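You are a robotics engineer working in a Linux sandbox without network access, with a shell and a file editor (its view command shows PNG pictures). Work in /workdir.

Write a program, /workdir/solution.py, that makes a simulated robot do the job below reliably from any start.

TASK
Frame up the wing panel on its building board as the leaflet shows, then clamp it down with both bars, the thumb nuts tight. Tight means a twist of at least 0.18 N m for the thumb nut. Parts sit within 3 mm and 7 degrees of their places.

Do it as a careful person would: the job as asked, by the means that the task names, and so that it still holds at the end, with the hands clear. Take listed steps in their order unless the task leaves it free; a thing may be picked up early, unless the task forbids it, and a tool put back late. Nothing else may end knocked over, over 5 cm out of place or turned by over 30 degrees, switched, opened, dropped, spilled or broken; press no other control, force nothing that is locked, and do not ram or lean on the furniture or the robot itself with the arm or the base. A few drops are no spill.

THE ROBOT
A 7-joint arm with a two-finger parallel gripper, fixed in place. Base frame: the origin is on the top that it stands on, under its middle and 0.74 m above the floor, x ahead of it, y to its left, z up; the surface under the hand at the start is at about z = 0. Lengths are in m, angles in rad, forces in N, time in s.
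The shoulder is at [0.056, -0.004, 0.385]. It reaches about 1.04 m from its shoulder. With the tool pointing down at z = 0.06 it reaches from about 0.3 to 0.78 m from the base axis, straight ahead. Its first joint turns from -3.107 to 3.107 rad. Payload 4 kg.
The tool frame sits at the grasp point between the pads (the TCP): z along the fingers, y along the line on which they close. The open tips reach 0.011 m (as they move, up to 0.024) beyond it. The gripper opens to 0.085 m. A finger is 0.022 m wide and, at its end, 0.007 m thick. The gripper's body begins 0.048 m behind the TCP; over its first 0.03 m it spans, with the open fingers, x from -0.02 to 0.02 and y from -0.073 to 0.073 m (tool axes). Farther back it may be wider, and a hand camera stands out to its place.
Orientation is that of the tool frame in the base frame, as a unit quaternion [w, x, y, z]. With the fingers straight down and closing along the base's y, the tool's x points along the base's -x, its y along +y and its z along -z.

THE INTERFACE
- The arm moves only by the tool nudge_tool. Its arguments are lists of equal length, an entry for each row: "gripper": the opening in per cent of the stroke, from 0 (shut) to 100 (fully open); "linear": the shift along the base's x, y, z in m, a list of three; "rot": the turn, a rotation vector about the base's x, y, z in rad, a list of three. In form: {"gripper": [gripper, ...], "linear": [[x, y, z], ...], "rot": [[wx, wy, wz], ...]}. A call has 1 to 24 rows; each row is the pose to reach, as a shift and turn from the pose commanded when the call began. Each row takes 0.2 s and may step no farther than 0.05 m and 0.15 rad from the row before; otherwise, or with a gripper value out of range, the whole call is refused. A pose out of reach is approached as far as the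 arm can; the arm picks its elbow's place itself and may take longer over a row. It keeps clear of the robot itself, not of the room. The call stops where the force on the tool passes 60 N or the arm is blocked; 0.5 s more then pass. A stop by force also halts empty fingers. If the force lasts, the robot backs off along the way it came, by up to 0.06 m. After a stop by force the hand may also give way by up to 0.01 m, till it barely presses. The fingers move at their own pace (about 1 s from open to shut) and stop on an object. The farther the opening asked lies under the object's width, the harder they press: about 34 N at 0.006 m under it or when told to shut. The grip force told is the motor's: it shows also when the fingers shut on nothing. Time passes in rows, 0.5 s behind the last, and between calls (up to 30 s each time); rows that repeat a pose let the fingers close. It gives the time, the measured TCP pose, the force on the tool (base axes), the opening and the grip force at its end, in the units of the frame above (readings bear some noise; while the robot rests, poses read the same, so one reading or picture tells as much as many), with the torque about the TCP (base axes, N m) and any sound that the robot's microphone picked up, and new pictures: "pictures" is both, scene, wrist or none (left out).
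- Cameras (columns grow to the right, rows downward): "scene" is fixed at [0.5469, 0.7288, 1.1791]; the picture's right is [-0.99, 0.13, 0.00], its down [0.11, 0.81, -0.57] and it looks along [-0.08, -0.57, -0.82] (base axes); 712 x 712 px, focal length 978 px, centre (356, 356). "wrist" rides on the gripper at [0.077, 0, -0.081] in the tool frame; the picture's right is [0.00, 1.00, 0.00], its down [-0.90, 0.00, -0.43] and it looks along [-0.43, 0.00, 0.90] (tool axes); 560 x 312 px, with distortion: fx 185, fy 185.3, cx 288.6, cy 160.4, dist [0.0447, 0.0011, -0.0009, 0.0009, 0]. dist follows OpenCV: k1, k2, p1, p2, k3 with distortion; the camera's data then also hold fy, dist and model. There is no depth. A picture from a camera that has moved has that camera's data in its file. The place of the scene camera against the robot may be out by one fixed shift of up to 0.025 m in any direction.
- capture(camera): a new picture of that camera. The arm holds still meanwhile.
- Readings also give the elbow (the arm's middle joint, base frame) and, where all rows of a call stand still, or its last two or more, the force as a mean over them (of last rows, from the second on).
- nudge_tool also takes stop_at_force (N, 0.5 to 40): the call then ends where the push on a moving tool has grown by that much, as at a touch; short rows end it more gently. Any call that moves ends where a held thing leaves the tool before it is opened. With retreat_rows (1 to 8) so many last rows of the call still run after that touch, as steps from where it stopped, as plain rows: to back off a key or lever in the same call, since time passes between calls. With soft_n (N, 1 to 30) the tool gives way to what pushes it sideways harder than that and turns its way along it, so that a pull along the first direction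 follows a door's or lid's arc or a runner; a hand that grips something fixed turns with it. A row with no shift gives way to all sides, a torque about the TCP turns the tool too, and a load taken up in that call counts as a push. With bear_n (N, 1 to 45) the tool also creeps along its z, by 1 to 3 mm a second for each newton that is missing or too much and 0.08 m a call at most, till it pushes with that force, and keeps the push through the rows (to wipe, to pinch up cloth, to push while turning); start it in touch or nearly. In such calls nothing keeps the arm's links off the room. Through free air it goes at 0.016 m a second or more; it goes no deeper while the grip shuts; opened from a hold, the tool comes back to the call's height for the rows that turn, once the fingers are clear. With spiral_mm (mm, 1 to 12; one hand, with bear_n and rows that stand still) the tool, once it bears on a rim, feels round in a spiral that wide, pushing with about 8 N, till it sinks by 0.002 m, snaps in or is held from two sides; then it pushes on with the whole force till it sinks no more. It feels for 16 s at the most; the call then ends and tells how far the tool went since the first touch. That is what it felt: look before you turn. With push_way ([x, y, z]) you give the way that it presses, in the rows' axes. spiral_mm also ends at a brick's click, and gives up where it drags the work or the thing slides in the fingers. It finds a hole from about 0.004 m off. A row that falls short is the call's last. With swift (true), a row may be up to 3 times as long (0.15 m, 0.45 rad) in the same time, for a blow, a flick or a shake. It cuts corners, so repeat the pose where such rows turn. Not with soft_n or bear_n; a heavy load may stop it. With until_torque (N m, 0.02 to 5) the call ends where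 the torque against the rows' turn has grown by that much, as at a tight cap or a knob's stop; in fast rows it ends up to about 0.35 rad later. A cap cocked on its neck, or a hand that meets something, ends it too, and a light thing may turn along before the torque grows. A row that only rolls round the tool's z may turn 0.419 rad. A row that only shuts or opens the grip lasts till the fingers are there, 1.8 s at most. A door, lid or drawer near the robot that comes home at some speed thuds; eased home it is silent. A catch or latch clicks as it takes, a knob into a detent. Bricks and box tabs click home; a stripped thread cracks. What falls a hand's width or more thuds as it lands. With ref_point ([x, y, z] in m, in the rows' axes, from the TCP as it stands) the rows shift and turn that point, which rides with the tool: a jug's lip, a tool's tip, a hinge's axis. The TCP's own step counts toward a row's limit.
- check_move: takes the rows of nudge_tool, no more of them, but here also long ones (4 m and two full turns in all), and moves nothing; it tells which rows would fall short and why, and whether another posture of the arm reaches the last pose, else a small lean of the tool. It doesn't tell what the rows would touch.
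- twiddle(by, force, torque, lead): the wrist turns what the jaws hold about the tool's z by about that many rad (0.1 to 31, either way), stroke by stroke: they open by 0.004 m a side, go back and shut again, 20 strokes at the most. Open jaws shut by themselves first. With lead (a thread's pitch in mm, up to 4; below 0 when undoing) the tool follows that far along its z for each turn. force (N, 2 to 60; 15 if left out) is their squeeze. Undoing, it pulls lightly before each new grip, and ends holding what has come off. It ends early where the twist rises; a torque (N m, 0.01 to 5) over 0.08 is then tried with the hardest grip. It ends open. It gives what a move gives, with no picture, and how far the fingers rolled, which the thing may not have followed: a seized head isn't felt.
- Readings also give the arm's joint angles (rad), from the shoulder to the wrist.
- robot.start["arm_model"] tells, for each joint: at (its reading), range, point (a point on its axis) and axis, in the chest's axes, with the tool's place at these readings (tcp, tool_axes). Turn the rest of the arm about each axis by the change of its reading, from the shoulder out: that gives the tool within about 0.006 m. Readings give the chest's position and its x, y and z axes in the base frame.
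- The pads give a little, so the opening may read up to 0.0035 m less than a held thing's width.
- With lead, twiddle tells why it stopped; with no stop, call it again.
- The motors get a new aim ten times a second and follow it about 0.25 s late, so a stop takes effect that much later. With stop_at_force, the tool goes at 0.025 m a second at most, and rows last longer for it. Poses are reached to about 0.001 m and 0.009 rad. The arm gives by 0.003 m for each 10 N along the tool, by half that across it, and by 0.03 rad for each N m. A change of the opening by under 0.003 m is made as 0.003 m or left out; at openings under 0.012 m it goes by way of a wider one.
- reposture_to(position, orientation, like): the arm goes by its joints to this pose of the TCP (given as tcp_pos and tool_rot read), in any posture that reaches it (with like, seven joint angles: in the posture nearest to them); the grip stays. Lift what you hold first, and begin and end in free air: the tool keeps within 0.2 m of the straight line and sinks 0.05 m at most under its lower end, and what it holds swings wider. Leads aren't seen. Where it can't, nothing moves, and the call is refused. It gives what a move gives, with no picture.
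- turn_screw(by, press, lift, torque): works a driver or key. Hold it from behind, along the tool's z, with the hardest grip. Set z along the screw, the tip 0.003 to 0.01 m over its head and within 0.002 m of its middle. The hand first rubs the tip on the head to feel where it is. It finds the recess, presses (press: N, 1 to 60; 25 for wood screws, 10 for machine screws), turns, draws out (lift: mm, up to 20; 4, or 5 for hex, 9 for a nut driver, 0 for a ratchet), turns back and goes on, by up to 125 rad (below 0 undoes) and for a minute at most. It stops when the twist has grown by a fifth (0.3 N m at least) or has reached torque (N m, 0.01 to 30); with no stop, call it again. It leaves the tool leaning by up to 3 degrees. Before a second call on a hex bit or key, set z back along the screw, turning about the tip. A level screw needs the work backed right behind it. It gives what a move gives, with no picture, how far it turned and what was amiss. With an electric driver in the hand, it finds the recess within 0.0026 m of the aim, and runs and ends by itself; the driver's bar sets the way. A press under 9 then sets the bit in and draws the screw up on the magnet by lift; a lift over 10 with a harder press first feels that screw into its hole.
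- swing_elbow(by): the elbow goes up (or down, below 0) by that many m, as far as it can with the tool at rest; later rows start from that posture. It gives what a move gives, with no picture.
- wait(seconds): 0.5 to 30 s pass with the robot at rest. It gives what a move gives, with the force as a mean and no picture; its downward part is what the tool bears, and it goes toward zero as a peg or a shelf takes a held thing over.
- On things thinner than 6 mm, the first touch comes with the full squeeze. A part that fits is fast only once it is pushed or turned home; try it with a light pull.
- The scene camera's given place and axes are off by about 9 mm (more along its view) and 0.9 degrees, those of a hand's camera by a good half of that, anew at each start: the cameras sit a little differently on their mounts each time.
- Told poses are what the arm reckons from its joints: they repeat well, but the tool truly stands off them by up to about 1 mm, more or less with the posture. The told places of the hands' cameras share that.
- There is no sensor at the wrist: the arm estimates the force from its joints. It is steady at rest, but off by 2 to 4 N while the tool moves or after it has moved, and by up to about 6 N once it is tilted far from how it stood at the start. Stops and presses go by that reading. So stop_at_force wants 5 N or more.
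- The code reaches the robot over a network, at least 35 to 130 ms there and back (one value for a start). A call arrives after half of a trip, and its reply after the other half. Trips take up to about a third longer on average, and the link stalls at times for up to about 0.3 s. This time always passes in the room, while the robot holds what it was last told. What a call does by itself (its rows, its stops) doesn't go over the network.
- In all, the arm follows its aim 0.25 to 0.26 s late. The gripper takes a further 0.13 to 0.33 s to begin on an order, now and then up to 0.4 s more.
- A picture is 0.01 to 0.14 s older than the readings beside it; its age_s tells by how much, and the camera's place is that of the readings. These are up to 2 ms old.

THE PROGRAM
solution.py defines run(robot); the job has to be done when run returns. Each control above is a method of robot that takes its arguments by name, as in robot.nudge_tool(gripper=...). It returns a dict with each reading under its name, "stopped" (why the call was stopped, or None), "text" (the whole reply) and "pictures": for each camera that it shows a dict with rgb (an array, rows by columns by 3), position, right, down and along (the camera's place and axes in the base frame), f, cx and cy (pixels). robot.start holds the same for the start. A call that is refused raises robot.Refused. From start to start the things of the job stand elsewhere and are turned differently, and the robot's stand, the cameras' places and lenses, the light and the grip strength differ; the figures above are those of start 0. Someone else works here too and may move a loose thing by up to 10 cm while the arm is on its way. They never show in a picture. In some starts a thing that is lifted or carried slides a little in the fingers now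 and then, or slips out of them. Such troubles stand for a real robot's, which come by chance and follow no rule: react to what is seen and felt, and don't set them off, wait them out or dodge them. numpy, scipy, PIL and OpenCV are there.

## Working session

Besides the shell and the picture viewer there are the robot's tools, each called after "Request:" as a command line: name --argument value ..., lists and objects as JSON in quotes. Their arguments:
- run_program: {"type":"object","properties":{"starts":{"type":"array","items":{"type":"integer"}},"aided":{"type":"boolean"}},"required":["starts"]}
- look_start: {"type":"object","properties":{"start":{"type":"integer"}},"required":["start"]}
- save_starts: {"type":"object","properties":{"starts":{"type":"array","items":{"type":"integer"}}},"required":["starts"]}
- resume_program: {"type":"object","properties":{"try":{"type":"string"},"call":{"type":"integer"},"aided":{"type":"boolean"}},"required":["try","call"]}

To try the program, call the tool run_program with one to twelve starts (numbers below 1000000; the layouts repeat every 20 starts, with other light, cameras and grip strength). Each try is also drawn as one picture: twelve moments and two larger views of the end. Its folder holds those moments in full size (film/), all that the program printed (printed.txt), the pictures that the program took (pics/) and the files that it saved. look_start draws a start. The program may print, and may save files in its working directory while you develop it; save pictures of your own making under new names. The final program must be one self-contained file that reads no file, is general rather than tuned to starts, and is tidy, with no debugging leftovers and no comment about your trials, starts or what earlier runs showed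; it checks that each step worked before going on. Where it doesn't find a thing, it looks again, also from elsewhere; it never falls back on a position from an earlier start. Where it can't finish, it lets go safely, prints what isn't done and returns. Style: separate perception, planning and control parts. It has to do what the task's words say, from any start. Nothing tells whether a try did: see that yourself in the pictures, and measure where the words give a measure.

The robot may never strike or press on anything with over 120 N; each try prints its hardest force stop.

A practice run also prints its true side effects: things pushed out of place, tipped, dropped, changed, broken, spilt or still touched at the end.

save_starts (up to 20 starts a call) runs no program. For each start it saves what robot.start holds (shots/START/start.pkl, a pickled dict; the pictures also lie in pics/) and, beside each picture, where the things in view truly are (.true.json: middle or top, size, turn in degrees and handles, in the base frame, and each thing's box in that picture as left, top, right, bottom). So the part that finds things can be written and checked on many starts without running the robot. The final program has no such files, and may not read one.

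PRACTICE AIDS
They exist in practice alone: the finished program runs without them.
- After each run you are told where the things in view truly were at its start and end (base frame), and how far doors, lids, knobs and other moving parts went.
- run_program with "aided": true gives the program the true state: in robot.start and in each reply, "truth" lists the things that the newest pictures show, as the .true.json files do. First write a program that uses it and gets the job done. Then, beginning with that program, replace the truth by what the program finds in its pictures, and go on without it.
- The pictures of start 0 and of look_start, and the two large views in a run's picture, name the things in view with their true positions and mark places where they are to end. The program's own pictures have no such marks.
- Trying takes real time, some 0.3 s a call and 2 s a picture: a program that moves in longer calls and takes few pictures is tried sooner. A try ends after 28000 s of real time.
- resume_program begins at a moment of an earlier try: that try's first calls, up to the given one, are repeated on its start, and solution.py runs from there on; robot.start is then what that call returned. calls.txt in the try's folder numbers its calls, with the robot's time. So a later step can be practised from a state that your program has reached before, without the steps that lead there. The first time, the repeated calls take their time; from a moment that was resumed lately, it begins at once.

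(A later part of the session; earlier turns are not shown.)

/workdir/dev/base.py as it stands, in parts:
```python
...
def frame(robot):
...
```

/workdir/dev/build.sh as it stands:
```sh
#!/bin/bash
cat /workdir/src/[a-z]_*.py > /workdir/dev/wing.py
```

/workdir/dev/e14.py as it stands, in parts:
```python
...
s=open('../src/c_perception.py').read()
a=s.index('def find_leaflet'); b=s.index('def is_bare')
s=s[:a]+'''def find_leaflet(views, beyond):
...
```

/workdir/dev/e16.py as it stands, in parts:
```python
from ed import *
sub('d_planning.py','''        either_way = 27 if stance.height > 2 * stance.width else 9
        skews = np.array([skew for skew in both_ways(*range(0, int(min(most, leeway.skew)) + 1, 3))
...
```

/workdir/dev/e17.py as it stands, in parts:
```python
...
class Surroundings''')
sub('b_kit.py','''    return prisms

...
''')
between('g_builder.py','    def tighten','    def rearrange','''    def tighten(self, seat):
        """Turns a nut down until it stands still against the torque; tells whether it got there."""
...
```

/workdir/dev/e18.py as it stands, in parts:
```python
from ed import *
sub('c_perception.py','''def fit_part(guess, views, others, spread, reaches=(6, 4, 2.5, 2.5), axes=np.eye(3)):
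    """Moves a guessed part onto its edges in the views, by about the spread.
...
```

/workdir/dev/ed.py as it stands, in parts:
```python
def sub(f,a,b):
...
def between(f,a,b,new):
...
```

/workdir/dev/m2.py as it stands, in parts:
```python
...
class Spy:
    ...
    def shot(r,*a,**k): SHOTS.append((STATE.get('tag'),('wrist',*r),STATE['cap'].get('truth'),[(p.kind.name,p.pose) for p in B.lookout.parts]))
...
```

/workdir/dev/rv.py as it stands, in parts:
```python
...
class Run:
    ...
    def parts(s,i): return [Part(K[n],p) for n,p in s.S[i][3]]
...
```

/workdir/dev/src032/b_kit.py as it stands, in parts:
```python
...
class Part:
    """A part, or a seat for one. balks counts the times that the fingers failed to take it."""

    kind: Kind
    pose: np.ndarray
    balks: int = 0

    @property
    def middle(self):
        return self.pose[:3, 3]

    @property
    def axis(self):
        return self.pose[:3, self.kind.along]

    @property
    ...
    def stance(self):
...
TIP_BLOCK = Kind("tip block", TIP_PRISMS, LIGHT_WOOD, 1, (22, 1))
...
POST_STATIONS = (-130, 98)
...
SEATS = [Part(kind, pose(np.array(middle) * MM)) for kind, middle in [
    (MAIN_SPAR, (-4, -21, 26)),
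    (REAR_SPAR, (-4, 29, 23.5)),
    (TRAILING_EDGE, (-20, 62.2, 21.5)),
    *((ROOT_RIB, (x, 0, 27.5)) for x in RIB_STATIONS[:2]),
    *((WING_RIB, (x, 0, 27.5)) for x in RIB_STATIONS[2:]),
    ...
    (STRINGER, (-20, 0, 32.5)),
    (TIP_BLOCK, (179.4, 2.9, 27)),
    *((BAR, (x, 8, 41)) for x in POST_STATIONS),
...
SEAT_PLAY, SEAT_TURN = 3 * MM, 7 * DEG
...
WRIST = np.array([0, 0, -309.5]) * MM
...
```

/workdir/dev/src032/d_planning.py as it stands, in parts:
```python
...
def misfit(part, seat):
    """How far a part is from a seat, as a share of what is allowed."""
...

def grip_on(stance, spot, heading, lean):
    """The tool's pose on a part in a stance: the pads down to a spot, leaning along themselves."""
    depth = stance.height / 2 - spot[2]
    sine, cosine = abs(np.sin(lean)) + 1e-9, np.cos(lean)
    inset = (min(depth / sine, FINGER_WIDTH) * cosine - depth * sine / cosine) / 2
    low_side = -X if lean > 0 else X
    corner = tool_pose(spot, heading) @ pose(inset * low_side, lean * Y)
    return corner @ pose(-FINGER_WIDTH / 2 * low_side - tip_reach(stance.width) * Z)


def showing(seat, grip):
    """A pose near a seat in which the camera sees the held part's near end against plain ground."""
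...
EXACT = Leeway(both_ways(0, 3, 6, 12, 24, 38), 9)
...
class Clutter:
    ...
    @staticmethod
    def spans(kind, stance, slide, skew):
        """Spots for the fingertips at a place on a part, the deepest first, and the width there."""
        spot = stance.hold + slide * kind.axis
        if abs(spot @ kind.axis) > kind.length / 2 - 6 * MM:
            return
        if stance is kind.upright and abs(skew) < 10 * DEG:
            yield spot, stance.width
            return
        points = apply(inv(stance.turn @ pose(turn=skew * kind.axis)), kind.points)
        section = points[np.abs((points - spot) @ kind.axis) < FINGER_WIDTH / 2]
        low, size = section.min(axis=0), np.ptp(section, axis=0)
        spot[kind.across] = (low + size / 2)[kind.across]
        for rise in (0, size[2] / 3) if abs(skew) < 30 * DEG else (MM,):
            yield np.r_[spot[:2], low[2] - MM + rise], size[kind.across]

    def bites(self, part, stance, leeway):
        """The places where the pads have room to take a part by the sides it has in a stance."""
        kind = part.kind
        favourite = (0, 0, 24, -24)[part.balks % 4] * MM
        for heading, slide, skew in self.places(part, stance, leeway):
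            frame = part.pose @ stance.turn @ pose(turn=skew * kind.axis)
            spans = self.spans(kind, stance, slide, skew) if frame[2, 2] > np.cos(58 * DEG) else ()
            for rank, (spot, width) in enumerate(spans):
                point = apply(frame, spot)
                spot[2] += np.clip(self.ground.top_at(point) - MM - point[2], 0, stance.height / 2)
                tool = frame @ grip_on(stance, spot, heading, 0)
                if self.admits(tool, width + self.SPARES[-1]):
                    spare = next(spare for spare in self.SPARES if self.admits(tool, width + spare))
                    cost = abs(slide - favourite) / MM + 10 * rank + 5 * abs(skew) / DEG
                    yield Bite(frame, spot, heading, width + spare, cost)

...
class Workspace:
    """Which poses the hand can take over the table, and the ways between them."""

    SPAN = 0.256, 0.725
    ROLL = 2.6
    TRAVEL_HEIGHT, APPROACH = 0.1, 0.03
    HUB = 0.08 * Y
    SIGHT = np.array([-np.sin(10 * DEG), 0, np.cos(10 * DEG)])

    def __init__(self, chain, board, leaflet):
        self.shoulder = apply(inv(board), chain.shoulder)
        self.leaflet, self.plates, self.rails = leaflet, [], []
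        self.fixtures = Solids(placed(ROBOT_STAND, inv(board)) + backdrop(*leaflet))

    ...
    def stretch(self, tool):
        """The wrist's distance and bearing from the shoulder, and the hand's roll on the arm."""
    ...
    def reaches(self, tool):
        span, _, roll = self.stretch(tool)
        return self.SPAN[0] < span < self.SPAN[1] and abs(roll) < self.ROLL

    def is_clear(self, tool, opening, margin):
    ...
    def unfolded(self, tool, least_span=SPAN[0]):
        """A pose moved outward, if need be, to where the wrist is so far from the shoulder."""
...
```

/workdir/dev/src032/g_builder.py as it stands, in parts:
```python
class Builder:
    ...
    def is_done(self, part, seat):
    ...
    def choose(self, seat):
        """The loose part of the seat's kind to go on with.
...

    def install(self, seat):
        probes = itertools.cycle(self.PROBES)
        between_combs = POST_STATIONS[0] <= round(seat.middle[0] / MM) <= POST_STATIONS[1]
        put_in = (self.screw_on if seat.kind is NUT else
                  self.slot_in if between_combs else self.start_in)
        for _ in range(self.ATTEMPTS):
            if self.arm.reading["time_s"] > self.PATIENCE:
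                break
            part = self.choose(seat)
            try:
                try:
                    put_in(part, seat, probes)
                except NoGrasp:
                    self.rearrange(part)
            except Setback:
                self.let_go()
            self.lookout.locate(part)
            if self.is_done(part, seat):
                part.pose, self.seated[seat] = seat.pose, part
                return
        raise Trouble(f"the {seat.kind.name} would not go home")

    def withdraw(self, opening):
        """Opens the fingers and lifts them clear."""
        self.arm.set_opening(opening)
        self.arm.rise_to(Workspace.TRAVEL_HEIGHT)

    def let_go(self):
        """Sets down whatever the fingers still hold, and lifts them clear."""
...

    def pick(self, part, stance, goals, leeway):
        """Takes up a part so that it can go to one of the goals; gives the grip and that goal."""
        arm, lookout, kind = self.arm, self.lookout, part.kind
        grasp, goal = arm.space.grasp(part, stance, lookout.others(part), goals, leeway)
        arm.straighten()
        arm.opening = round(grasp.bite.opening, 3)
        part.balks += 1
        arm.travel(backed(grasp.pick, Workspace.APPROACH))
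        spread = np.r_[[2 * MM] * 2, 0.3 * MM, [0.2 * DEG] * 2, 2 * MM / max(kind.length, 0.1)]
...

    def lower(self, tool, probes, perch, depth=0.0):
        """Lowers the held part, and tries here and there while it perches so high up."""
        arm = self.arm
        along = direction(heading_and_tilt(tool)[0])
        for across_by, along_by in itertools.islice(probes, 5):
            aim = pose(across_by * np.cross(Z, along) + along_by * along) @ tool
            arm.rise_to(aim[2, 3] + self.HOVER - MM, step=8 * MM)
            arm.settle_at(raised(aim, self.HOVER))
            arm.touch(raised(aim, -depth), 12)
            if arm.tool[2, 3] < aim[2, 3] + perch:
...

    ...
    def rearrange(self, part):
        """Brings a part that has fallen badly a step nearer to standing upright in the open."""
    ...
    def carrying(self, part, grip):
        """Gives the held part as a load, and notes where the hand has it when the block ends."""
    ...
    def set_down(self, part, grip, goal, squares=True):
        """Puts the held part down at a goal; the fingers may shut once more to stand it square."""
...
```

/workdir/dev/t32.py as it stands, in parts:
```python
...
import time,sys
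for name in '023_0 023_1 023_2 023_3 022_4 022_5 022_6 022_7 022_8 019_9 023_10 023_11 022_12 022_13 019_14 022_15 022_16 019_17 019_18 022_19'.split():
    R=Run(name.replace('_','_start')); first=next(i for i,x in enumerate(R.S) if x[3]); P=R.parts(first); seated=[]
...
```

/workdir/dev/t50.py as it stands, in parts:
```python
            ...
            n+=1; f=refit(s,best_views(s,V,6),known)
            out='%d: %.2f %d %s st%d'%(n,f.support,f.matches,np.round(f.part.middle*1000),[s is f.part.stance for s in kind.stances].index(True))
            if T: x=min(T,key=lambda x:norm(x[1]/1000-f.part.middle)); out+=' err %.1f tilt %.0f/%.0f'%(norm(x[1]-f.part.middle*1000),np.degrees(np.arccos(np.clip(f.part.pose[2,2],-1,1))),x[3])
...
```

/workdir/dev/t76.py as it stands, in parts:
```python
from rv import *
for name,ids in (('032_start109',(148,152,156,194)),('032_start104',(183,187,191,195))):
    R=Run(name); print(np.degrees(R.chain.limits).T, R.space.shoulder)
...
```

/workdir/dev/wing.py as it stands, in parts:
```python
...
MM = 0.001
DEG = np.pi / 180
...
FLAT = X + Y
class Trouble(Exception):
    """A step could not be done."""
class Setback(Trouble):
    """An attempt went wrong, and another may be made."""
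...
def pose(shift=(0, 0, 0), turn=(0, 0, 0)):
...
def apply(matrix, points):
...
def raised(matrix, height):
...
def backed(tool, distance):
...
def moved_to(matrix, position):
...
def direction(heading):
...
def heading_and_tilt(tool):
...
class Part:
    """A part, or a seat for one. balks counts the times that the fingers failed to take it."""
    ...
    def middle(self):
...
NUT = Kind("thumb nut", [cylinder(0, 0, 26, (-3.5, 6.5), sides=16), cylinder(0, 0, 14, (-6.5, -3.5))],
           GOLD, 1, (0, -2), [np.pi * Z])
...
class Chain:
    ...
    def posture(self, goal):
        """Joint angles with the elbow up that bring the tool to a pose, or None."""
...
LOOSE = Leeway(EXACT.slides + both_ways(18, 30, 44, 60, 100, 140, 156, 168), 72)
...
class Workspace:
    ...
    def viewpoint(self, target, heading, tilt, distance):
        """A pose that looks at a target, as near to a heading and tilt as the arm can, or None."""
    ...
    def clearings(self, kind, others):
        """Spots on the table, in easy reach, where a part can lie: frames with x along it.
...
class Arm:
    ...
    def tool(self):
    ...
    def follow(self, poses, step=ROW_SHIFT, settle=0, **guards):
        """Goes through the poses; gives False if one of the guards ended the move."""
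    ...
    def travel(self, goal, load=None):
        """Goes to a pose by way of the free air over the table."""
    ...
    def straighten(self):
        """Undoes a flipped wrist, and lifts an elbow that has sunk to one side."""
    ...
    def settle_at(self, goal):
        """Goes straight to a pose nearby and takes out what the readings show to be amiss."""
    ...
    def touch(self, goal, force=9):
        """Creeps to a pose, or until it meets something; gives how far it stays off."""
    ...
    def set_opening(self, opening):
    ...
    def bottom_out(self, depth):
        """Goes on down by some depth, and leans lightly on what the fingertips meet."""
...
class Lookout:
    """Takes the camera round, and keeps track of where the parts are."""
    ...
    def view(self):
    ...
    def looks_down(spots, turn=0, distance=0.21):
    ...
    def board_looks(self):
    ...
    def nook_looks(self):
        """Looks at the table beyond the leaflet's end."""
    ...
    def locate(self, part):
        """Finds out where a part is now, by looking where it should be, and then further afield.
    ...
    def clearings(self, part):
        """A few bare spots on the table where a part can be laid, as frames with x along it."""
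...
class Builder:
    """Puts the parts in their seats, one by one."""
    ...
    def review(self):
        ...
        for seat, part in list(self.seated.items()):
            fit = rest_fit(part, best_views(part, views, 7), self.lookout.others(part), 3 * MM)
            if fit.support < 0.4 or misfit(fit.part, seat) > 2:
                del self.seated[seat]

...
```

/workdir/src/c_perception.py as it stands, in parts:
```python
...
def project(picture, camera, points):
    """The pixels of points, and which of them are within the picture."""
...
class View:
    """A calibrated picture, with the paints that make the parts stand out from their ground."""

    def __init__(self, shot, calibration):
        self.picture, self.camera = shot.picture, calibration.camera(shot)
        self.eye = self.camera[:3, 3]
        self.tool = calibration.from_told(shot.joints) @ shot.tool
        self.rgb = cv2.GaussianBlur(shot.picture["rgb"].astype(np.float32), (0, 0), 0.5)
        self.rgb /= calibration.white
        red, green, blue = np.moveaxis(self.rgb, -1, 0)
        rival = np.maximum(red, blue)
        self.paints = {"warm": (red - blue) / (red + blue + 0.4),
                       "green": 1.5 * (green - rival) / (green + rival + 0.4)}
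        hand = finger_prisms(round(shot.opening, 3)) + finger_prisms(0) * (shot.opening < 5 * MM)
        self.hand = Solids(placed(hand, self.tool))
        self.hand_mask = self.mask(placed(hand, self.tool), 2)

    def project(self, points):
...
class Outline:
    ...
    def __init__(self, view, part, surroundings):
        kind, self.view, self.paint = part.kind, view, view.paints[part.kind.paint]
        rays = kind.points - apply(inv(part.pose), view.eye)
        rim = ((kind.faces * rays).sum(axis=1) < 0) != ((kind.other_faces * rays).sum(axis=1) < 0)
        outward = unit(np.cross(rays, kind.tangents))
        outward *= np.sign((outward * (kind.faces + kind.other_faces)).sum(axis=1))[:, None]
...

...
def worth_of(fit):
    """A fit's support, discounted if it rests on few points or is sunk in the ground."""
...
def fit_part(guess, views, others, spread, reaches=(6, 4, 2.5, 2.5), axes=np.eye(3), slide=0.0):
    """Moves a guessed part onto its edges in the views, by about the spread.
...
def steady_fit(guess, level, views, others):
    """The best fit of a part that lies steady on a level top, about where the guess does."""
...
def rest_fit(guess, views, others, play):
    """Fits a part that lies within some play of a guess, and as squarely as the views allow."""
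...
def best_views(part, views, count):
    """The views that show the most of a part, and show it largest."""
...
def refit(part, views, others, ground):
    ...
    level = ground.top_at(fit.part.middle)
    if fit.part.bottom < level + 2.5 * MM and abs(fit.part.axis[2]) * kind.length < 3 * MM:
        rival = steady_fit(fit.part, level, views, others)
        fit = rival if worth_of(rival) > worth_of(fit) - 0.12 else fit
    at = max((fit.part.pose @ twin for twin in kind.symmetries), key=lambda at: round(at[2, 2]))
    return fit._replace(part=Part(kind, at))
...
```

View /workdir/v/a.png

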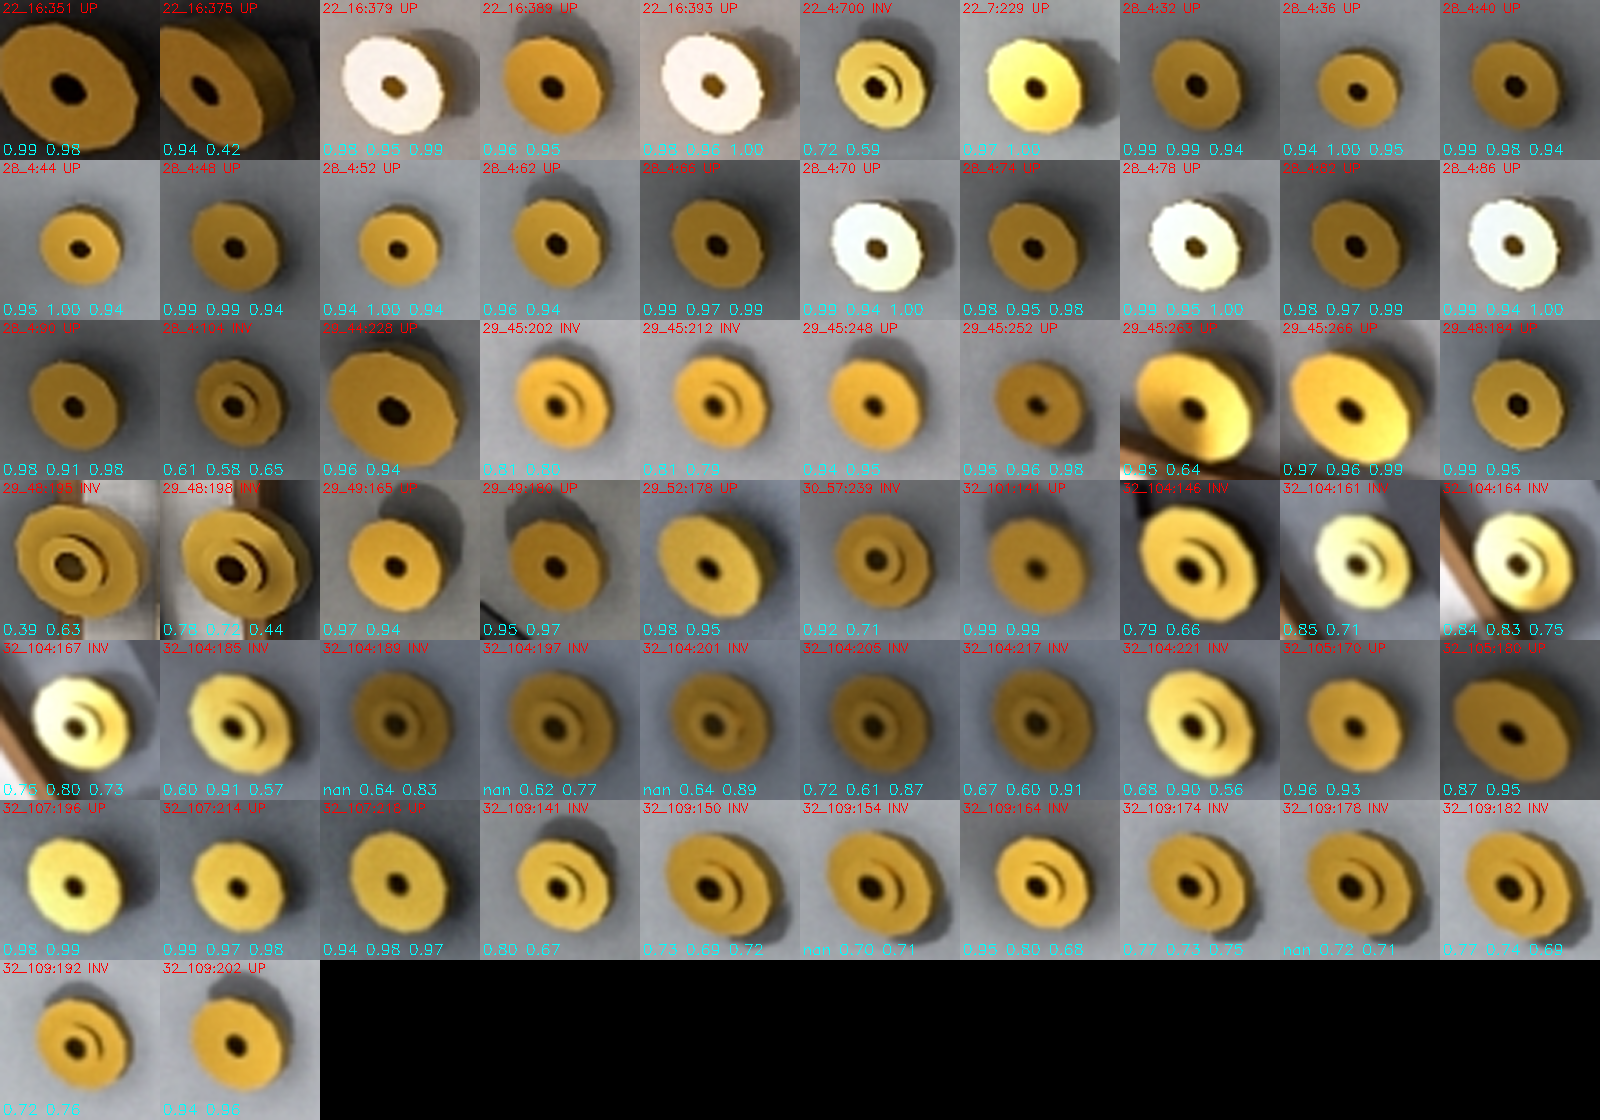

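```bash
cd /workdir/dev; cat > e19.py <<'E'
from ed import *
# glare
sub('c_perception.py','''                       "green": 1.5 * (green - rival) / (green + rival + 0.4)}
''','''                       "green": 1.5 * (green - rival) / (green + rival + 0.4)}
        self.glare = (cv2.blur(shot.picture["rgb"][..., 1], (2, 2)) - np.float32(225)) / 150
''')
sub('c_perception.py','''        kind, self.view, self.paint = part.kind, view, view.paints[part.kind.paint]
''','''        kind, self.view, self.paint = part.kind, view, view.paints[part.kind.paint]
        if kind is NUT:
            self.paint = np.maximum(self.paint, view.glare)
''')
E
python e19.py; bash build.sh; cat > t79.py <<'E'
from rv import *
import wing
C=[('022_16',(379,378,377),(-260,-65.5,6.5)),('028_4',(70,69,68),(-226,-162,6.5)),('028_4',(78,77,76),(-223,-160,6.5)),('032_107',(197,196,195),(511,231,6.5)),('032_107',(225,224,223),(500.4,241.6,6.5)),('032_107',(247,246,245),(98,85,51.5)),('032_109',(207,206,205),(98,85,51.5)),('022_7',(229,228),(446,-20,6.5))]
for n,ids,p in C:
    R=Run(n.replace('_','_start')); O=[q for q in R.parts(ids[0]) if q.kind is not NUT]; print(n,R.cal.white)
    for i in ids:
        v=R.view(i); c=v.project(np.array(p)*MM+[0.008,0,0.0065])[0].astype(int); o=[]
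        rgb=v.picture['rgb'].astype(np.float32); g0=cv2.GaussianBlur(rgb,(0,0),0.5)
        for g in (v.glare*0-1,(g0[...,1]-225)/150,(g0[...,1]-200)/200,(g0[...,1]-170)/300):
            v.glare=g
            f=fit_part(Part(NUT,pose(np.array(p)*MM)),[v],O,np.r_[2*MM,2*MM,0.3*MM,[0.2*DEG]*3]); o.append('%.2f %d %s'%(f.support,f.matches,np.round(f.part.middle[:2]*1000-p[:2],1)))
        print('  ',i,v.picture['rgb'][min(c[1],311),min(c[0],559)],*o,sep=' | ')
E
python t79.py
```

```text
022_16 [230.23 212.   194.76]
   | 379 | [251 242 229] | 0.34 13 [-0.3 -0.8] | 0.89 34 [-0.4 -0.7] | 0.89 34 [-0.4 -0.8] | 0.89 34 [-0.4 -0.7]
   | 378 | [197 140  42] | 0.89 34 [-0.1 -0.5] | 0.89 34 [-0.1 -0.5] | 0.89 34 [-0.1 -0.5] | 0.89 34 [-0.1 -0.5]
   | 377 | [150 103  27] | 1.00 38 [-0.1 -0.9] | 1.00 38 [-0.1 -0.9] | 1.00 38 [-0.1 -0.9] | 1.00 38 [-0.1 -0.9]
028_4 [237.93 236.   230.22]
   | 70 | [247 254 233] | 0.45 17 [-0.4 -0.1] | 0.89 34 [-0.2  0.2] | 0.84 32 [-0.2  0.2] | 0.84 32 [-0.2  0.2]
   | 69 | [198 151  49] | 0.87 33 [-0.4  0.3] | 0.87 33 [-0.4  0.3] | 0.87 33 [-0.4  0.3] | 0.87 33 [-0.4  0.3]
   | 68 | [141 105  37] | 0.93 38 [-0.1  0.5] | 0.93 38 [-0.1  0.5] | 0.93 38 [-0.1  0.5] | 0.93 38 [-0.1  0.5]
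028_4 [237.93 236.   230.22]
   | 78 | [251 255 225] | 0.55 21 [ 0.3 -0.7] | 0.92 35 [ 0.5 -0.5] | 0.92 35 [ 0.4 -0.5] | 0.92 35 [ 0.5 -0.5]
   | 77 | [183 138  44] | 0.89 34 [ 0.7 -0. ] | 0.89 34 [ 0.7 -0. ] | 0.89 34 [ 0.7 -0. ] | 0.89 34 [ 0.7 -0. ]
   | 76 | [145 108  38] | 0.93 38 [0.4 0.4] | 0.93 38 [0.4 0.4] | 0.93 38 [0.4 0.4] | 0.93 38 [0.4 0.4]
032_107 [216.11 218.   218.  ]
   | 197 | [237 250 238] | 0.42 16 [ 0.2 -0.4] | 0.89 34 [ 0.2 -0.3] | 0.84 32 [ 0.2 -0.3] | 0.84 32 [ 0.2 -0.3]
   | 196 | [250 227 113] | 1.00 38 [-0.2 -1.1] | 1.00 38 [-0.2 -1.1] | 1.00 38 [-0.2 -1.1] | 1.00 38 [-0.2 -1. ]
   | 195 | [103  76  24] | 0.84 32 [0.8 0.6] | 0.84 32 [0.8 0.6] | 0.84 32 [0.8 0.6] | 0.84 32 [0.8 0.6]
032_107 [216.11 218.   218.  ]
   | 225 | [254 255 254] | 0.34 13 [ 0.1 -0.5] | 0.87 33 [-0.1 -0.3] | 0.84 32 [-0.1 -0.3] | 0.84 32 [-0.1 -0.3]
   | 224 | [171 135  47] | 0.84 32 [-0.1  0.1] | 0.84 32 [-0.1  0.1] | 0.84 32 [-0.1  0.1] | 0.84 32 [-0.1  0.1]
   | 223 | [148 115  38] | 1.00 38 [ 0.3 -0.7] | 1.00 38 [ 0.3 -0.7] | 1.00 38 [ 0.3 -0.7] | 1.00 38 [ 0.3 -0.7]
032_107 [216.11 218.   218.  ]
   | 247 | [230 188  69] | 1.00 20 [-0.2 -0.3] | 1.00 20 [-0.2 -0.3] | 1.00 20 [-0.2 -0.3] | 1.00 20 [-0.2 -0.4]
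   | 246 | [142 110  35] | 1.00 14 [-0.1 -0.2] | 1.00 14 [-0.1 -0.2] | 1.00 14 [-0.1 -0.2] | 1.00 14 [-0.2 -0.2]
   | 245 | [240 251 251] | 0.61 11 [-0.2 -0.4] | 0.94 17 [-0.2 -0.3] | 0.94 17 [-0.2 -0.4] | 0.89 16 [-0.3 -0.4]
032_109 [229.05 223.   215.38]
   | 207 | [251 206  79] | 1.00 15 [-0.6 -0.9] | 1.00 15 [-0.5 -0.9] | 1.00 15 [-0.5 -0.9] | 1.00 15 [-0.5 -0.9]
   | 206 | [154 113  34] | 1.00 14 [-0.1 -0.1] | 1.00 14 [-0.1 -0.1] | 1.00 14 [-0.1 -0.1] | 1.00 14 [-0.1 -0.1]
   | 205 | [191 147  50] | 1.00 15 [ 0.3 -0.3] | 1.00 15 [ 0.3 -0.3] | 1.00 15 [ 0.3 -0.3] | 1.00 15 [ 0.2 -0.3]
022_7 [231.71 221.   205.29]
   | 229 | [255 234  88] | 0.97 37 [ 0.6 -1. ] | 0.97 37 [ 0.6 -1. ] | 0.97 37 [ 0.6 -1. ] | 0.97 37 [ 0.6 -1. ]
   | 228 | [153 112  34] | 1.00 38 [0.6 0.3] | 1.00 38 [0.6 0.3] | 1.00 38 [0.6 0.3] | 1.00 38 [0.6 0.3]
```

```bash
cd /workdir/dev; cat > e20.py <<'E'
from ed import *
sub('c_perception.py','''        self.glare = (cv2.blur(shot.picture["rgb"][..., 1], (2, 2)) - np.float32(225)) / 150
''','')
sub('c_perception.py','''        self.rgb /= calibration.white
''','''        self.glare = (self.rgb[..., 1] - 220) / 150
        self.rgb /= calibration.white
''')
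sub('c_perception.py','''    """A calibrated picture, with the paints that make the parts stand out from their ground."""
''','''    """A calibrated picture, with the paints that make the parts stand out from their ground.

    Where a nut mirrors a lamp it loses its colour, and the glare stands in for that.
    """
''')
sub('c_perception.py','''    if fit.part.bottom < level + 2.5 * MM and abs(fit.part.axis[2]) * kind.length < 3 * MM:
        rival = steady_fit(fit.part, level, views, others)
        fit = rival if worth_of(rival) > worth_of(fit) - 0.12 else fit
''','''    lies_flat = fit.part.bottom < level + 2.5 * MM and abs(fit.part.axis[2]) * kind.length < 3 * MM
    if lies_flat or kind is NUT:
        rival = steady_fit(fit.part, level, views, others)
        enough = min(worth_of(fit) - 0.12, 0.72 if kind is NUT else 1)
        fit = rival if worth_of(rival) > enough else fit
''')
sub('b_kit.py','(179.4, 2.9, 27)','(179.4, 3.4, 27)')
sub('b_kit.py','''    """A part, or a seat for one. balks counts the times that the fingers failed to take it."""
''','''    """A part, or a seat for one.

    balks counts the times in a row that the fingers failed to take it, and put_backs the times that
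    it sat badly in them.
    """
''')
sub('b_kit.py','''    balks: int = 0
''','''    balks: int = 0
    put_backs: int = 0
''')
# wrist bend
sub('d_planning.py','''    ROLL = 2.6
''','''    ROLL, BEND = 2.6, 110 * DEG
''')
sub('d_planning.py','''        self.shoulder = apply(inv(board), chain.shoulder)
''','''        self.shoulder = apply(inv(board), chain.shoulder)
        self.upper_arm, self.forearm = norm(np.diff(chain.points[1::2], axis=0), axis=1)
''')
sub('d_planning.py','''        span, _, roll = self.stretch(tool)
        return self.SPAN[0] < span < self.SPAN[1] and abs(roll) < self.ROLL
''','''        """Whether the arm gets to a pose without over-stretching, or over-turning its wrist."""
        span, bearing, roll = self.stretch(tool)
        if not self.SPAN[0] < span < self.SPAN[1] or abs(roll) > self.ROLL:
            return False
        droop = np.arccos((self.forearm ** 2 + span ** 2 - self.upper_arm ** 2) / (2 * self.forearm * span))
        pitch = np.arcsin((apply(tool, WRIST) - self.shoulder)[2] / span) - droop
        forearm = np.cos(pitch) * direction(bearing) + np.sin(pitch) * Z
        return forearm @ tool[:3, 2] > np.cos(self.BEND)
''')
sub('d_planning.py','''def grip_on(stance, spot, heading, lean):''','''def lies_askew(part, seat):
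    """Whether a part has to be stood up before it can go to its seat.

    The pads do not square a tilted nut, and a tilted tip block rolls out of its shallow hold unless
    it hangs on its tenons.
    """
    return (part.kind in (NUT, TIP_BLOCK) and part.pose[2, 2] < np.cos(10 * DEG)
            and norm((part.middle - seat.middle) * FLAT) > SEAT_PLAY)


def grip_on(stance, spot, heading, lean):''')
sub('d_planning.py','''    def spans(kind, stance, slide, skew):''','''    def spans(kind, stance, slide, skew, leeway):''')
sub('d_planning.py','''        if stance is kind.upright and abs(skew) < 10 * DEG:
            yield spot, stance.width
''','''        if stance is kind.upright and abs(skew) < 10 * DEG:
            if spot[2] > 0 and leeway is not EXACT:
                yield spot * FLAT - stance.height / 2 * Z, stance.width
            yield spot, stance.width
''')
sub('d_planning.py','''            spans = self.spans(kind, stance, slide, skew) if frame[2, 2] > np.cos(58 * DEG) else ()
            for rank, (spot, width) in enumerate(spans):
''','''            if frame[2, 2] < np.cos(58 * DEG):
                continue
            for rank, (spot, width) in enumerate(self.spans(kind, stance, slide, skew, leeway)):
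''')
between('g_builder.py','    def install(self, seat):','    def withdraw(self, opening):','''    def install(self, seat):
        """Works on a seat until the camera shows a part home in it."""
        probes = itertools.cycle(self.PROBES)
        for _ in range(self.ATTEMPTS):
            if self.arm.reading["time_s"] > self.PATIENCE:
                break
            part = self.choose(seat)
            try:
                self.advance(part, seat, probes)
            except Setback:
                self.let_go()
            self.lookout.locate(part)
            if self.is_done(part, seat):
                part.pose, self.seated[seat] = seat.pose, part
                return
        raise Trouble(f"the {seat.kind.name} would not go home")

    def advance(self, part, seat, probes):
        """Puts a part in its seat or, if it lies too badly for that, rearranges it."""
        between_combs = POST_STATIONS[0] <= round(seat.middle[0] / MM) <= POST_STATIONS[1]
        put_in = (self.screw_on if seat.kind is NUT else
                  self.slot_in if between_combs else self.start_in)
        if not lies_askew(part, seat):
            with contextlib.suppress(NoGrasp):
                return put_in(part, seat, probes)
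        return self.rearrange(part)

''')
between('g_builder.py','    def pick(self, part, stance, goals, leeway):','    def lower(self, tool, probes','''    def take_aim(self, part, pick):
        """The pose for a pick, corrected by a last look at the part from just over it.

        A part that has been found here again and again is trusted even if this look is poor.
        """
        kind, lookout = part.kind, self.lookout
        spread = np.r_[[2 * MM] * 2, 0.3 * MM, [0.2 * DEG] * 2, 2 * MM / max(kind.length, 0.1)]
        spread[kind.along] /= 20 if kind.is_long else 1
        fit = fit_part(part, [lookout.view()], lookout.others(part), spread,
                       axes=part.stance.turn[:3, :3])
        if fit.support >= 0.5 and fit.matches >= 10:
            pick, part.pose = fit.part.pose @ inv(part.pose) @ pick, fit.part.pose
        elif part.balks < 3:
            raise Setback("the part is not where it was")
        return pick

    def pick(self, part, stance, goals, leeway):
        """Takes up a part so that it can go to one of the goals; gives the grip and that goal."""
        arm = self.arm
        grasp, goal = arm.space.grasp(part, stance, self.lookout.others(part), goals, leeway)
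        opening = arm.opening = round(grasp.bite.opening, 3)
        part.balks += 1
        arm.straighten()
        arm.travel(backed(grasp.pick, Workspace.APPROACH))
        pick = self.take_aim(part, grasp.pick)
        arm.settle_at(backed(pick, 0.02))
        if arm.touch(pick) > 2 * MM:
            raise Setback("the fingers met something on the way")
        if stance.height < 4 * MM:
            arm.bottom_out(5 * MM)
        arm.set_opening(0)
        slip = apply(inv(pick), arm.tool[:3, 3])
        if stance is not part.stance and arm.width > stance.width + 2 * MM:
            arm.follow([raised(arm.tool, 8 * MM)], step=3 * MM, settle=3)
        is_square = stance is not part.kind.upright or -4.5 * MM < arm.width - stance.width < 2 * MM
        if not (arm.is_holding and is_square):
            arm.follow([pick], step=3 * MM)
            self.withdraw(opening)
            raise Setback("the fingers did not shut on the part")
        part.balks = 0
        return grasp.grip @ pose((slip[0], 0, slip[2])), goal

    def held(self, part, grip):
        """The grip, with any slide between the pads that the camera shows.

        Gives None for a tip block that has tilted there: it needs a truer aim than that allows.
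        """
        arm, kind = self.arm, part.kind
        view, others = self.lookout.view(), self.lookout.others(part)
        spread = np.r_[0.1 * MM + 3 * MM * kind.axis, [0.02 * DEG] * 3]
        if kind is NUT:
            spread[kind.across] = 3 * MM
        if kind is TIP_BLOCK:
            spread[[kind.across, 5]] = 0.4 * MM, 1.5 * DEG
        fits = [fit_part(Part(kind, arm.tool @ inv(grip)), [view], others, spread, (9, 5, 2.5),
                         slide=slide * MM) for slide in (0, -5, 5)]
        fit = max(fits, key=lambda fit: worth_of(fit) + 0.03 * (fit is fits[0]))
        if kind is TIP_BLOCK and fit.support < 0.8 and part.put_backs < 2:
            return None
        return inv(fit.part.pose) @ arm.tool if fit.matches >= 10 else grip

    @contextlib.contextmanager
    def holding(self, part, goals):
        """Takes a part to just over one of the goals; gives the tool's pose for that goal.

        A short part is first looked at in the fingers. When the block ends, the part is let go.
        """
        arm, kind = self.arm, part.kind
        grip, goal = self.pick(part, kind.upright, goals, EXACT)
        origin = part.pose
        with self.carrying(part, grip) as load:
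            arm.travel(raised(goal @ grip, self.HOVER) if kind.is_long else
                       arm.space.unfolded(showing(Part(kind, goal), grip)), load)
            if not arm.is_holding:
                raise Setback("the fingers are empty")
            true_grip = grip if kind.is_long else self.held(part, grip)
        if true_grip is None:
            part.put_backs += 1
            self.set_down(part, grip, origin)
            raise Setback("the part has tilted in the fingers")
        with self.carrying(part, true_grip):
            yield goal @ true_grip
        self.withdraw(kind.width + 7 * MM)
        if misfit(part, Part(kind, goal)) < 1.5:
            part.pose = goal

''')
E
python e20.py; bash build.sh; cat > t80.py <<'E'
from rv import *
import sys
for n in (101,102,103,105,106,107,108,109,113,117):
    R=Run('032_start%d'%n); ids=[i for i,s in enumerate(R.S) if s[0]==20]; V=[R.view(i) for i in ids]
    P=[Part(s.kind,s.pose) for s in SEATS]; o=[]
    for p in P:
        O=[q for q in P if q is not p]
        f=rest_fit(p,best_views(p,V,7),O,1*MM)
        o.append((f.support,f.matches,misfit(f.part,p)))
    o=np.array(o); print(n,len(ids),'sup',(o[:,0]*100).astype(int),'\n       mis',(o[:,2]*30).astype(int),'minmatch',o[:,1].min())
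print(R.space.upper_arm,R.space.forearm)
E
python t80.py; python t32.py 2>&1 | tail -25 | cut -c1-200
```

```text
101 11 sup [97 91 83 96 90 82 82 82 92 92 82 81 80 82 99 85 80 77 86 91] 
       mis [ 4 11 15 23  5  9 18 13 13 12  8 28 15  9 20  7 10 10  6  5] minmatch 72.0
102 11 sup [100  96  91  96  94  88  85  84  95  93  83  88  88  91  98  97  91  86  92  83] 
       mis [ 8  5 14 25  3  9 10  6  6  5  3 17 30 12  5  6  6  8  3  5] minmatch 61.0
103 11 sup [98 95 97 69 91 84 86 87 93 94 81 88 83 90 99 80 90 77 89 89] 
       mis [ 5  6 13 15  5  8 10  4  6 10 11 18 21  9 13  7  5 10  6  5] minmatch 56.0
105 11 sup [98 93 91 96 90 89 85 82 92 93 90 88 86 94 99 96 89 82 90 91] 
       mis [ 8  6 13 24  4  9 10  5  3  4  7 16 19 11  5  5  2  9  4  4] minmatch 72.0
106 11 sup [97 94 94 80 89 83 86 84 96 94 85 86 81 91 99 91 91 81 88 85] 
       mis [12  4 11 16  1 10  8  7  5  7  3 22 15  7  8  4  7  8  3  3] minmatch 57.0
107 11 sup [99 92 93 76 86 82 81 95 90 91 81 88 85 86 97 88 92 86 88 87] 
       mis [ 9  7 11 15  6  3  7  7  6  3  5 12 34  6 10 11  9  9  2  2] minmatch 51.0
108 11 sup [98 97 86 96 97 85 76 85 91 92 80 84 84 82 98 94 92 81 85 91] 
       mis [ 3  7 13 20  9  9  6  6  4  6 13 13 25 44 11  5 12  7  5  3] minmatch 58.0
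109 11 sup [98 91 80 73 90 89 85 86 96 92 82 87 83 79 98 78 92 79 83 90] 
       mis [ 7 11 13 30  6 11  7  7  4  5  9 18 14 31 12  7 10  5  5  6] minmatch 52.0
113 11 sup [99 96 87 77 88 80 84 88 92 89 91 78 91 89 96 82 92 90 87 90] 
       mis [ 8 11  8 18  7  8  7  5  7  8  8 20 34 14  9 11  6  6  7  5] minmatch 56.0
117 11 sup [99 88 88 94 90 81 79 93 92 85 83 86 89 95 96 93 90 84 90 89] 
       mis [ 7  4 11 19  7  4  8  7  6 13 11 20 18 12  8  5  7  9  4  8] minmatch 67.0
0.4208479297798672 0.3144787592191244
023_0 0 0 6c30 0 0 0 0 3 0 0 0 3 5 0 0 3 0 0 0 47c45 2.3s | 4 [-155. -135.] 4 [440. 180.] 0.8s
023_1 0 0 0 0 0 0 0 3 0 0 0 3 5 0 0 3 0 0 0 25 2.4s | 4 [-155. -135.] 4 [440. 180.] 0.6s
023_2 0 0 3c15 0 0 0 0 0 0 0 3 2 3 0 0 0 5 10 0 5 2.4s | 4 [-120. -170.] 4 [-120. -170.] 0.3s
023_3 2 0 3c15 0 0 0 0 3 0 3 8 10 10 5 0 5 0 8 18 0 2.2s | 0  4 [-295. -135.] 0.7s
022_4 0 0 0 0 0 0 0 3 0 0 0 3 5 0 0 3 0 0 5 0 2.2s | 4 [-155. -135.] 4 [440. 180.] 0.6s
022_5 0 0 0 0 0 0 0 0 3 3 0 0 0 0 0 0 0 0 0 0 2.2s | 4 [-155. -135.] 4 [-155. -170.] 0.4s
022_6 0 0 0 0 0 0 0 0 0 0 3 3 2 0 0 0 5 8 0 2 2.6s | 4 [-120. -170.] 4 [-120. -170.] 0.4s
022_7 2 0 3c15 0 0 0 0 3 0 3 8 10 10 5 0 5 0 7 0 0 2.2s | 0  4 [440. 145.] 0.6s
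022_8 2 0 0 0 0 0 0 3 0 3 8 10 10 5 0 5 0 8 25 2 2.5s | 0  4 [440. 145.] 0.6s
019_9 0 0 0 0 0 0 0 3 3 3 3 0 5 0 0 3 0 0 5 0 2.3s | 4 [-155. -170.] 4 [-190. -170.] 0.6s
023_10 0 0 3c15 0 0 0 0 0 0 0 3 0 2 0 0 0 5 10 0 0 2.2s | 4 [-120. -170.] 4 [-120. -170.] 0.3s
023_11 0 0 0 0 0 0 0 3 3 3 3 0 5 0 0 3 0 0 0 0 2.3s | 4 [-155. -170.] 4 [-190. -170.] 0.6s
022_12 0 0 0 0 0 0 0 0 3 3 0 0 3 0 0 0 0 0 0 0 2.5s | 4 [-155. -135.] 4 [-155. -170.] 0.4s
022_13 7 0 0 0 0 0 0 0 0 5 5 8 7 10 0 3 0 5 0 0 2.3s | 0  4 [440. 110.] 0.7s
019_14 0 0 0 0 0 0 0 0 0 0 3 0 2 0 0 0 5 7 0 0 2.4s | 4 [-120. -170.] 4 [-120. -170.] 0.4s
022_15 0 0 0 0 0 0 0 3 0 0 0 2 5 0 0 3 0 0 0 0 2.5s | 4 [-155. -170.] 4 [440. 180.] 0.7s
022_16 2 0 0 0 0 0 0 3 0 3 8 10 10 5 0 5 0 8 0 0 2.2s | 0  4 [440. 180.] 0.6s
019_17 0 0 0 0 0 0 0 0 0 5 10c15 21c30 0 0 0 17 0 0 33 25 2.9s | 4 [  55. -135.] 4 [  55. -170.] 0.4s
019_18 0 0 0 0 0 0 0 3 0 0 0 3 5 0 0 3 0 0 25 0 2.4s | 3 [-120. -135.] 4 [440. 180.] 0.9s
022_19 0 0 3c15 0 0 0 0 3 0 0 0 2 5 0 0 3 0 0 5 0 2.4s | 4 [-155. -135.] 4 [440. 180.] 0.8s
```

```bash
cd /workdir/dev; python - <<'E'
from ed import *
sub('g_builder.py','''self.lookout.others(part), 3 * MM)
            if fit.support < 0.4 or misfit''','''self.lookout.others(part), MM)
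            if fit.support < 0.5 or misfit''')
E
bash build.sh; cat > t81.py <<'E'
from rv import *
import wing
names='023_0 023_1 023_2 023_3 022_4 022_5 022_6 022_7 022_8 019_9 023_10 023_11 022_12 022_13 019_14 022_15 022_16 019_17 019_18 022_19'.split()
class A: pass
for n in names:
    R=Run(n.replace('_','_start')); a=A(); a.space=R.space; L=Lookout.__new__(Lookout); L.arm=a
    looks=L.board_looks()+L.looks_down(L.TABLE_LOOKS+L.NEAR_SIDE_LOOKS+L.nook_looks())
    res=[]
    for b in (110,179):
        Workspace.BEND=b*DEG
        res.append([R.space.viewpoint(np.array(t),h,np.array(ti),d) for t,h,ti,d in looks])
    print(n,[i for i,(x,y) in enumerate(zip(*res)) if (x is None)!=(y is None) or x is not None and not np.allclose(x,y)],end=' | ')
Workspace.BEND=110*DEG
# tumble goals for the nut
for n,i in (('032_start109',150),('032_start104',185)):
    R=Run(n); P=R.parts(i+1); me=[p for p in P if p.kind is NUT and p.middle[2]<0.02][0]; O=[p for p in P if p is not me]
    st=me.stance; print('\n',n,me.middle,st.turn[2,2])
    spots=list(itertools.islice(R.space.clearings(NUT,O),4))
    for roll,drop in Builder.TUMBLES:
        rest=pose((st.height/2+drop)*Z,roll*NUT.axis)@inv(st.turn)
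        goals=[s@pose(turn=(np.pi/2+yaw)*Z)@rest for s in spots for yaw in (0,np.pi)]
        g,goal=R.space.grasp(me,st,O,goals,LOOSE); t=goal@g.grip
        j=R.chain.posture(R.cal.board@t); j2=R.chain.posture(R.cal.board@moved_to(t,np.r_[t[:2,3],0.1]))
        print(t[:3,3],np.degrees(heading_and_tilt(t)[1]),'pad axis z %.2f'%t[2,1],None if j is None else np.degrees(j),None if j2 is None else np.degrees(j2[5]))
E
python t81.py
```

```text
023_0 [] | 023_1 [] | 023_2 [] | 023_3 [] | 022_4 [] | 022_5 [] | 022_6 [] | 022_7 [] | 022_8 [] | 019_9 [] | 023_10 [] | 023_11 [] | 022_12 [] | 022_13 [] | 019_14 [] | 022_15 [] | 022_16 [] | 019_17 [] | 019_18 [] | 022_19 [] | 
 032_start109 [-0.17 -0.17  0.01] -1.0
[-0.2  -0.17  0.04] [ -3.93 -42.32   0.  ] pad axis z 0.00 [-5.15 81.36  0.94 43.78 -0.73 97.34  0.51] 100.62585694943404
[-0.2  -0.17  0.04] [  3.77 -43.19   0.  ] pad axis z -0.54 [ -0.49  81.89   4.89  43.05   0.68  98.12 135.8 ] 101.27609309318638
[-0.2  -0.17  0.05] [ -3.93 -42.32   0.  ] pad axis z 0.00 [-5.15 79.8   0.93 44.75 -0.71 97.93  0.51] 100.62585694943404
[-0.2  -0.17  0.05] [  3.77 -43.19   0.  ] pad axis z -0.54 [ -0.47  80.31   4.87  44.05   0.78  98.69 135.87] 101.27609309318638

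 032_start104 [0.47 0.13 0.01] -1.0
[0.48 0.15 0.04] [-36.55  26.57   0.  ] pad axis z -0.20 [-79.78  82.5    0.27  43.4   -1.01  99.28  15.47] 102.37889403876477
[0.48 0.15 0.04] [-33.54  29.89   0.  ] pad axis z 0.54 [ -82.45   82.12   -1.98   44.24   -1.78   98.42 -134.7 ] 101.56254016844275
[0.48 0.15 0.05] [-36.55  26.57   0.  ] pad axis z -0.20 [-79.78  80.9    0.26  44.46  -1.    99.82  15.46] 102.37889403876477
[0.48 0.15 0.05] [-33.54  29.89   0.  ] pad axis z 0.54 [ -82.46   80.53   -1.99   45.27   -1.81   98.97 -134.76] 101.56254016844275
```

```bash
cd /workdir/dev; cat d6.py; cat mk.sh
```

```text
RESUME=None
NUM=int(re.search(r'start(\d+)',os.getcwd()).group(1)); RUN=int(re.search(r'(\d+)_start',os.getcwd()).group(1))
def flips(B,kinds):
    a=B.arm; L=B.lookout
    for k,kind in enumerate(kinds):
        STATE['tag']=k; say(k,kind.name,'call',STATE.get('n'),'t',a.reading['time_s'])
        try:
            part=[p for p in L.parts if p.kind is kind and p not in B.seated.values()][0]; B.seated[k]=part; home=part.pose
            tumbler=len(kinds)==1; done=0
            for attempt in range(14 if tumbler else 8):
                try:
                    if part.stance is kind.upright:
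                        say('   UPRIGHT')
                        if done and not tumbler: break
                        roll=(55 if (k+done)%2 else -55)*DEG
                        grip,goal=B.pick(part,kind.upright,B.berths(part,kind.upright,roll,0.02),LOOSE); done+=1
                        a.travel(goal@grip,Part(kind,inv(grip))); B.withdraw(kind.width+0.02); part.pose=moved_to(goal,np.r_[goal[:2,3],0.005])
                    else: B.rearrange(part)
                except Setback: B.let_go()
                L.locate(part)
            say('   END',part.stance is kind.upright)
            if part.stance is kind.upright and not tumbler:
                with B.holding(part,[home@t for t in kind.symmetries]) as tool: B.lower(tool,itertools.cycle(B.PROBES),0.0035,0.001)
                L.locate(part); say('   HOME',tw(inv(home)@part.pose))
        except (Trouble,a.robot.Refused) as e:
            say(''.join(traceback.format_tb(e.__traceback__)[-3:]),'GAVEUP',repr(e)); print('GAVE UP',STATE['tag'],repr(e)); B.withdraw(0.04)
def sabotage(B,p):
    rng=np.random.default_rng(RUN*1000+NUM); f=Arm.travel; done=set()
    def travel(a,goal,load=None):
        if load is not None and STATE['tag'] not in done:
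            done.add(STATE['tag'])
            if rng.random()<p[load.kind.name]:
                route=a.space.route(a.tool,goal,a.opening,a.joints[-1],load)
                k=int(rng.choice([2,3,3,3,3,4,4,5])); k=min(k,len(route)-1); say('   SABOTAGE',k,'of',len(route),route[k][:3,3]*1000)
                a.follow(route[:k]); a.opening=load.kind.width+0.012; a._nudge([a.aim]*2); raise Setback('sabotage')
        f(a,goal,load)
    Arm.travel=travel
def measure(B):
    a=B.arm
    for seat in SEATS[-2:]:
        tool=seat.pose@grip_on(NUT.upright,0*Z,heading_of(seat.middle-a.space.shoulder),0)
        a.opening=0.036; a.travel(raised(tool,0.024)); a.settle_at(tool); a.set_opening(0)
        for ang in (0,0.01,0.02,0.03,0.05,0.08,0.12,0.2):
            a.follow([tool@pose(turn=ang*Z)],settle=3)
            say('   NUT cmd %.0f told %.1f torque %.0f'%(ang/DEG,turn_of(inv(tool)@a.tool)[2]/DEG,a.reading['torque'][2]*1000))
        B.withdraw(0.036)
def full(B,first):
    for seat in SEATS[first:]:
        try: B.install(seat)
        except (Trouble,B.arm.robot.Refused) as e:
            say(''.join(traceback.format_tb(e.__traceback__)[-3:]),'GAVEUP',repr(e)); print('GAVE UP',STATE['tag'],repr(e)); dump(B,'statefail%d.pkl'%STATE['tag'])
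            if STATE['tag']<3: return
            B.withdraw(0.04)
    say('20 review'); STATE['tag']=20
    wrap(None,'rest_fit',lambda r,g,*x: say('   review',g.kind.name,'%.2f %d'%(r.support,r.matches),tw(inv(g.pose)@r.part.pose),vs(g)))
    B.review(); print('seated',len(B.seated))
def DEV(B,first):
    t0=time.time(); f=Arm._take
    def guard(*a):
        if time.time()-t0>3000: raise RuntimeError('wall clock')
        return f(*a)
    Arm._take=guard
    if NUM<20: flips(B,{1:[LEADING_EDGE],2:[STRINGER],3:[REAR_SPAR],7:[LEADING_EDGE],17:[MAIN_SPAR],6:[REAR_SPAR],5:[STRINGER]}[NUM])
    elif NUM<40: full(B,first); measure(B)
    else:
        sabotage(B,{'main spar':.4,'rear spar':.4,'trailing edge':.5,'root rib':.25,'wing rib':.15,'leading edge':.5,'top stringer':.5,'tip block':.35,'bar':.2,'thumb nut':.25}); full(B,first)
#!/bin/bash
# usage: mk.sh devfile
cd /workdir/dev; bash build.sh; cat wing.py m2.py $1 > ../solution.py; python -m py_compile ../solution.py
```

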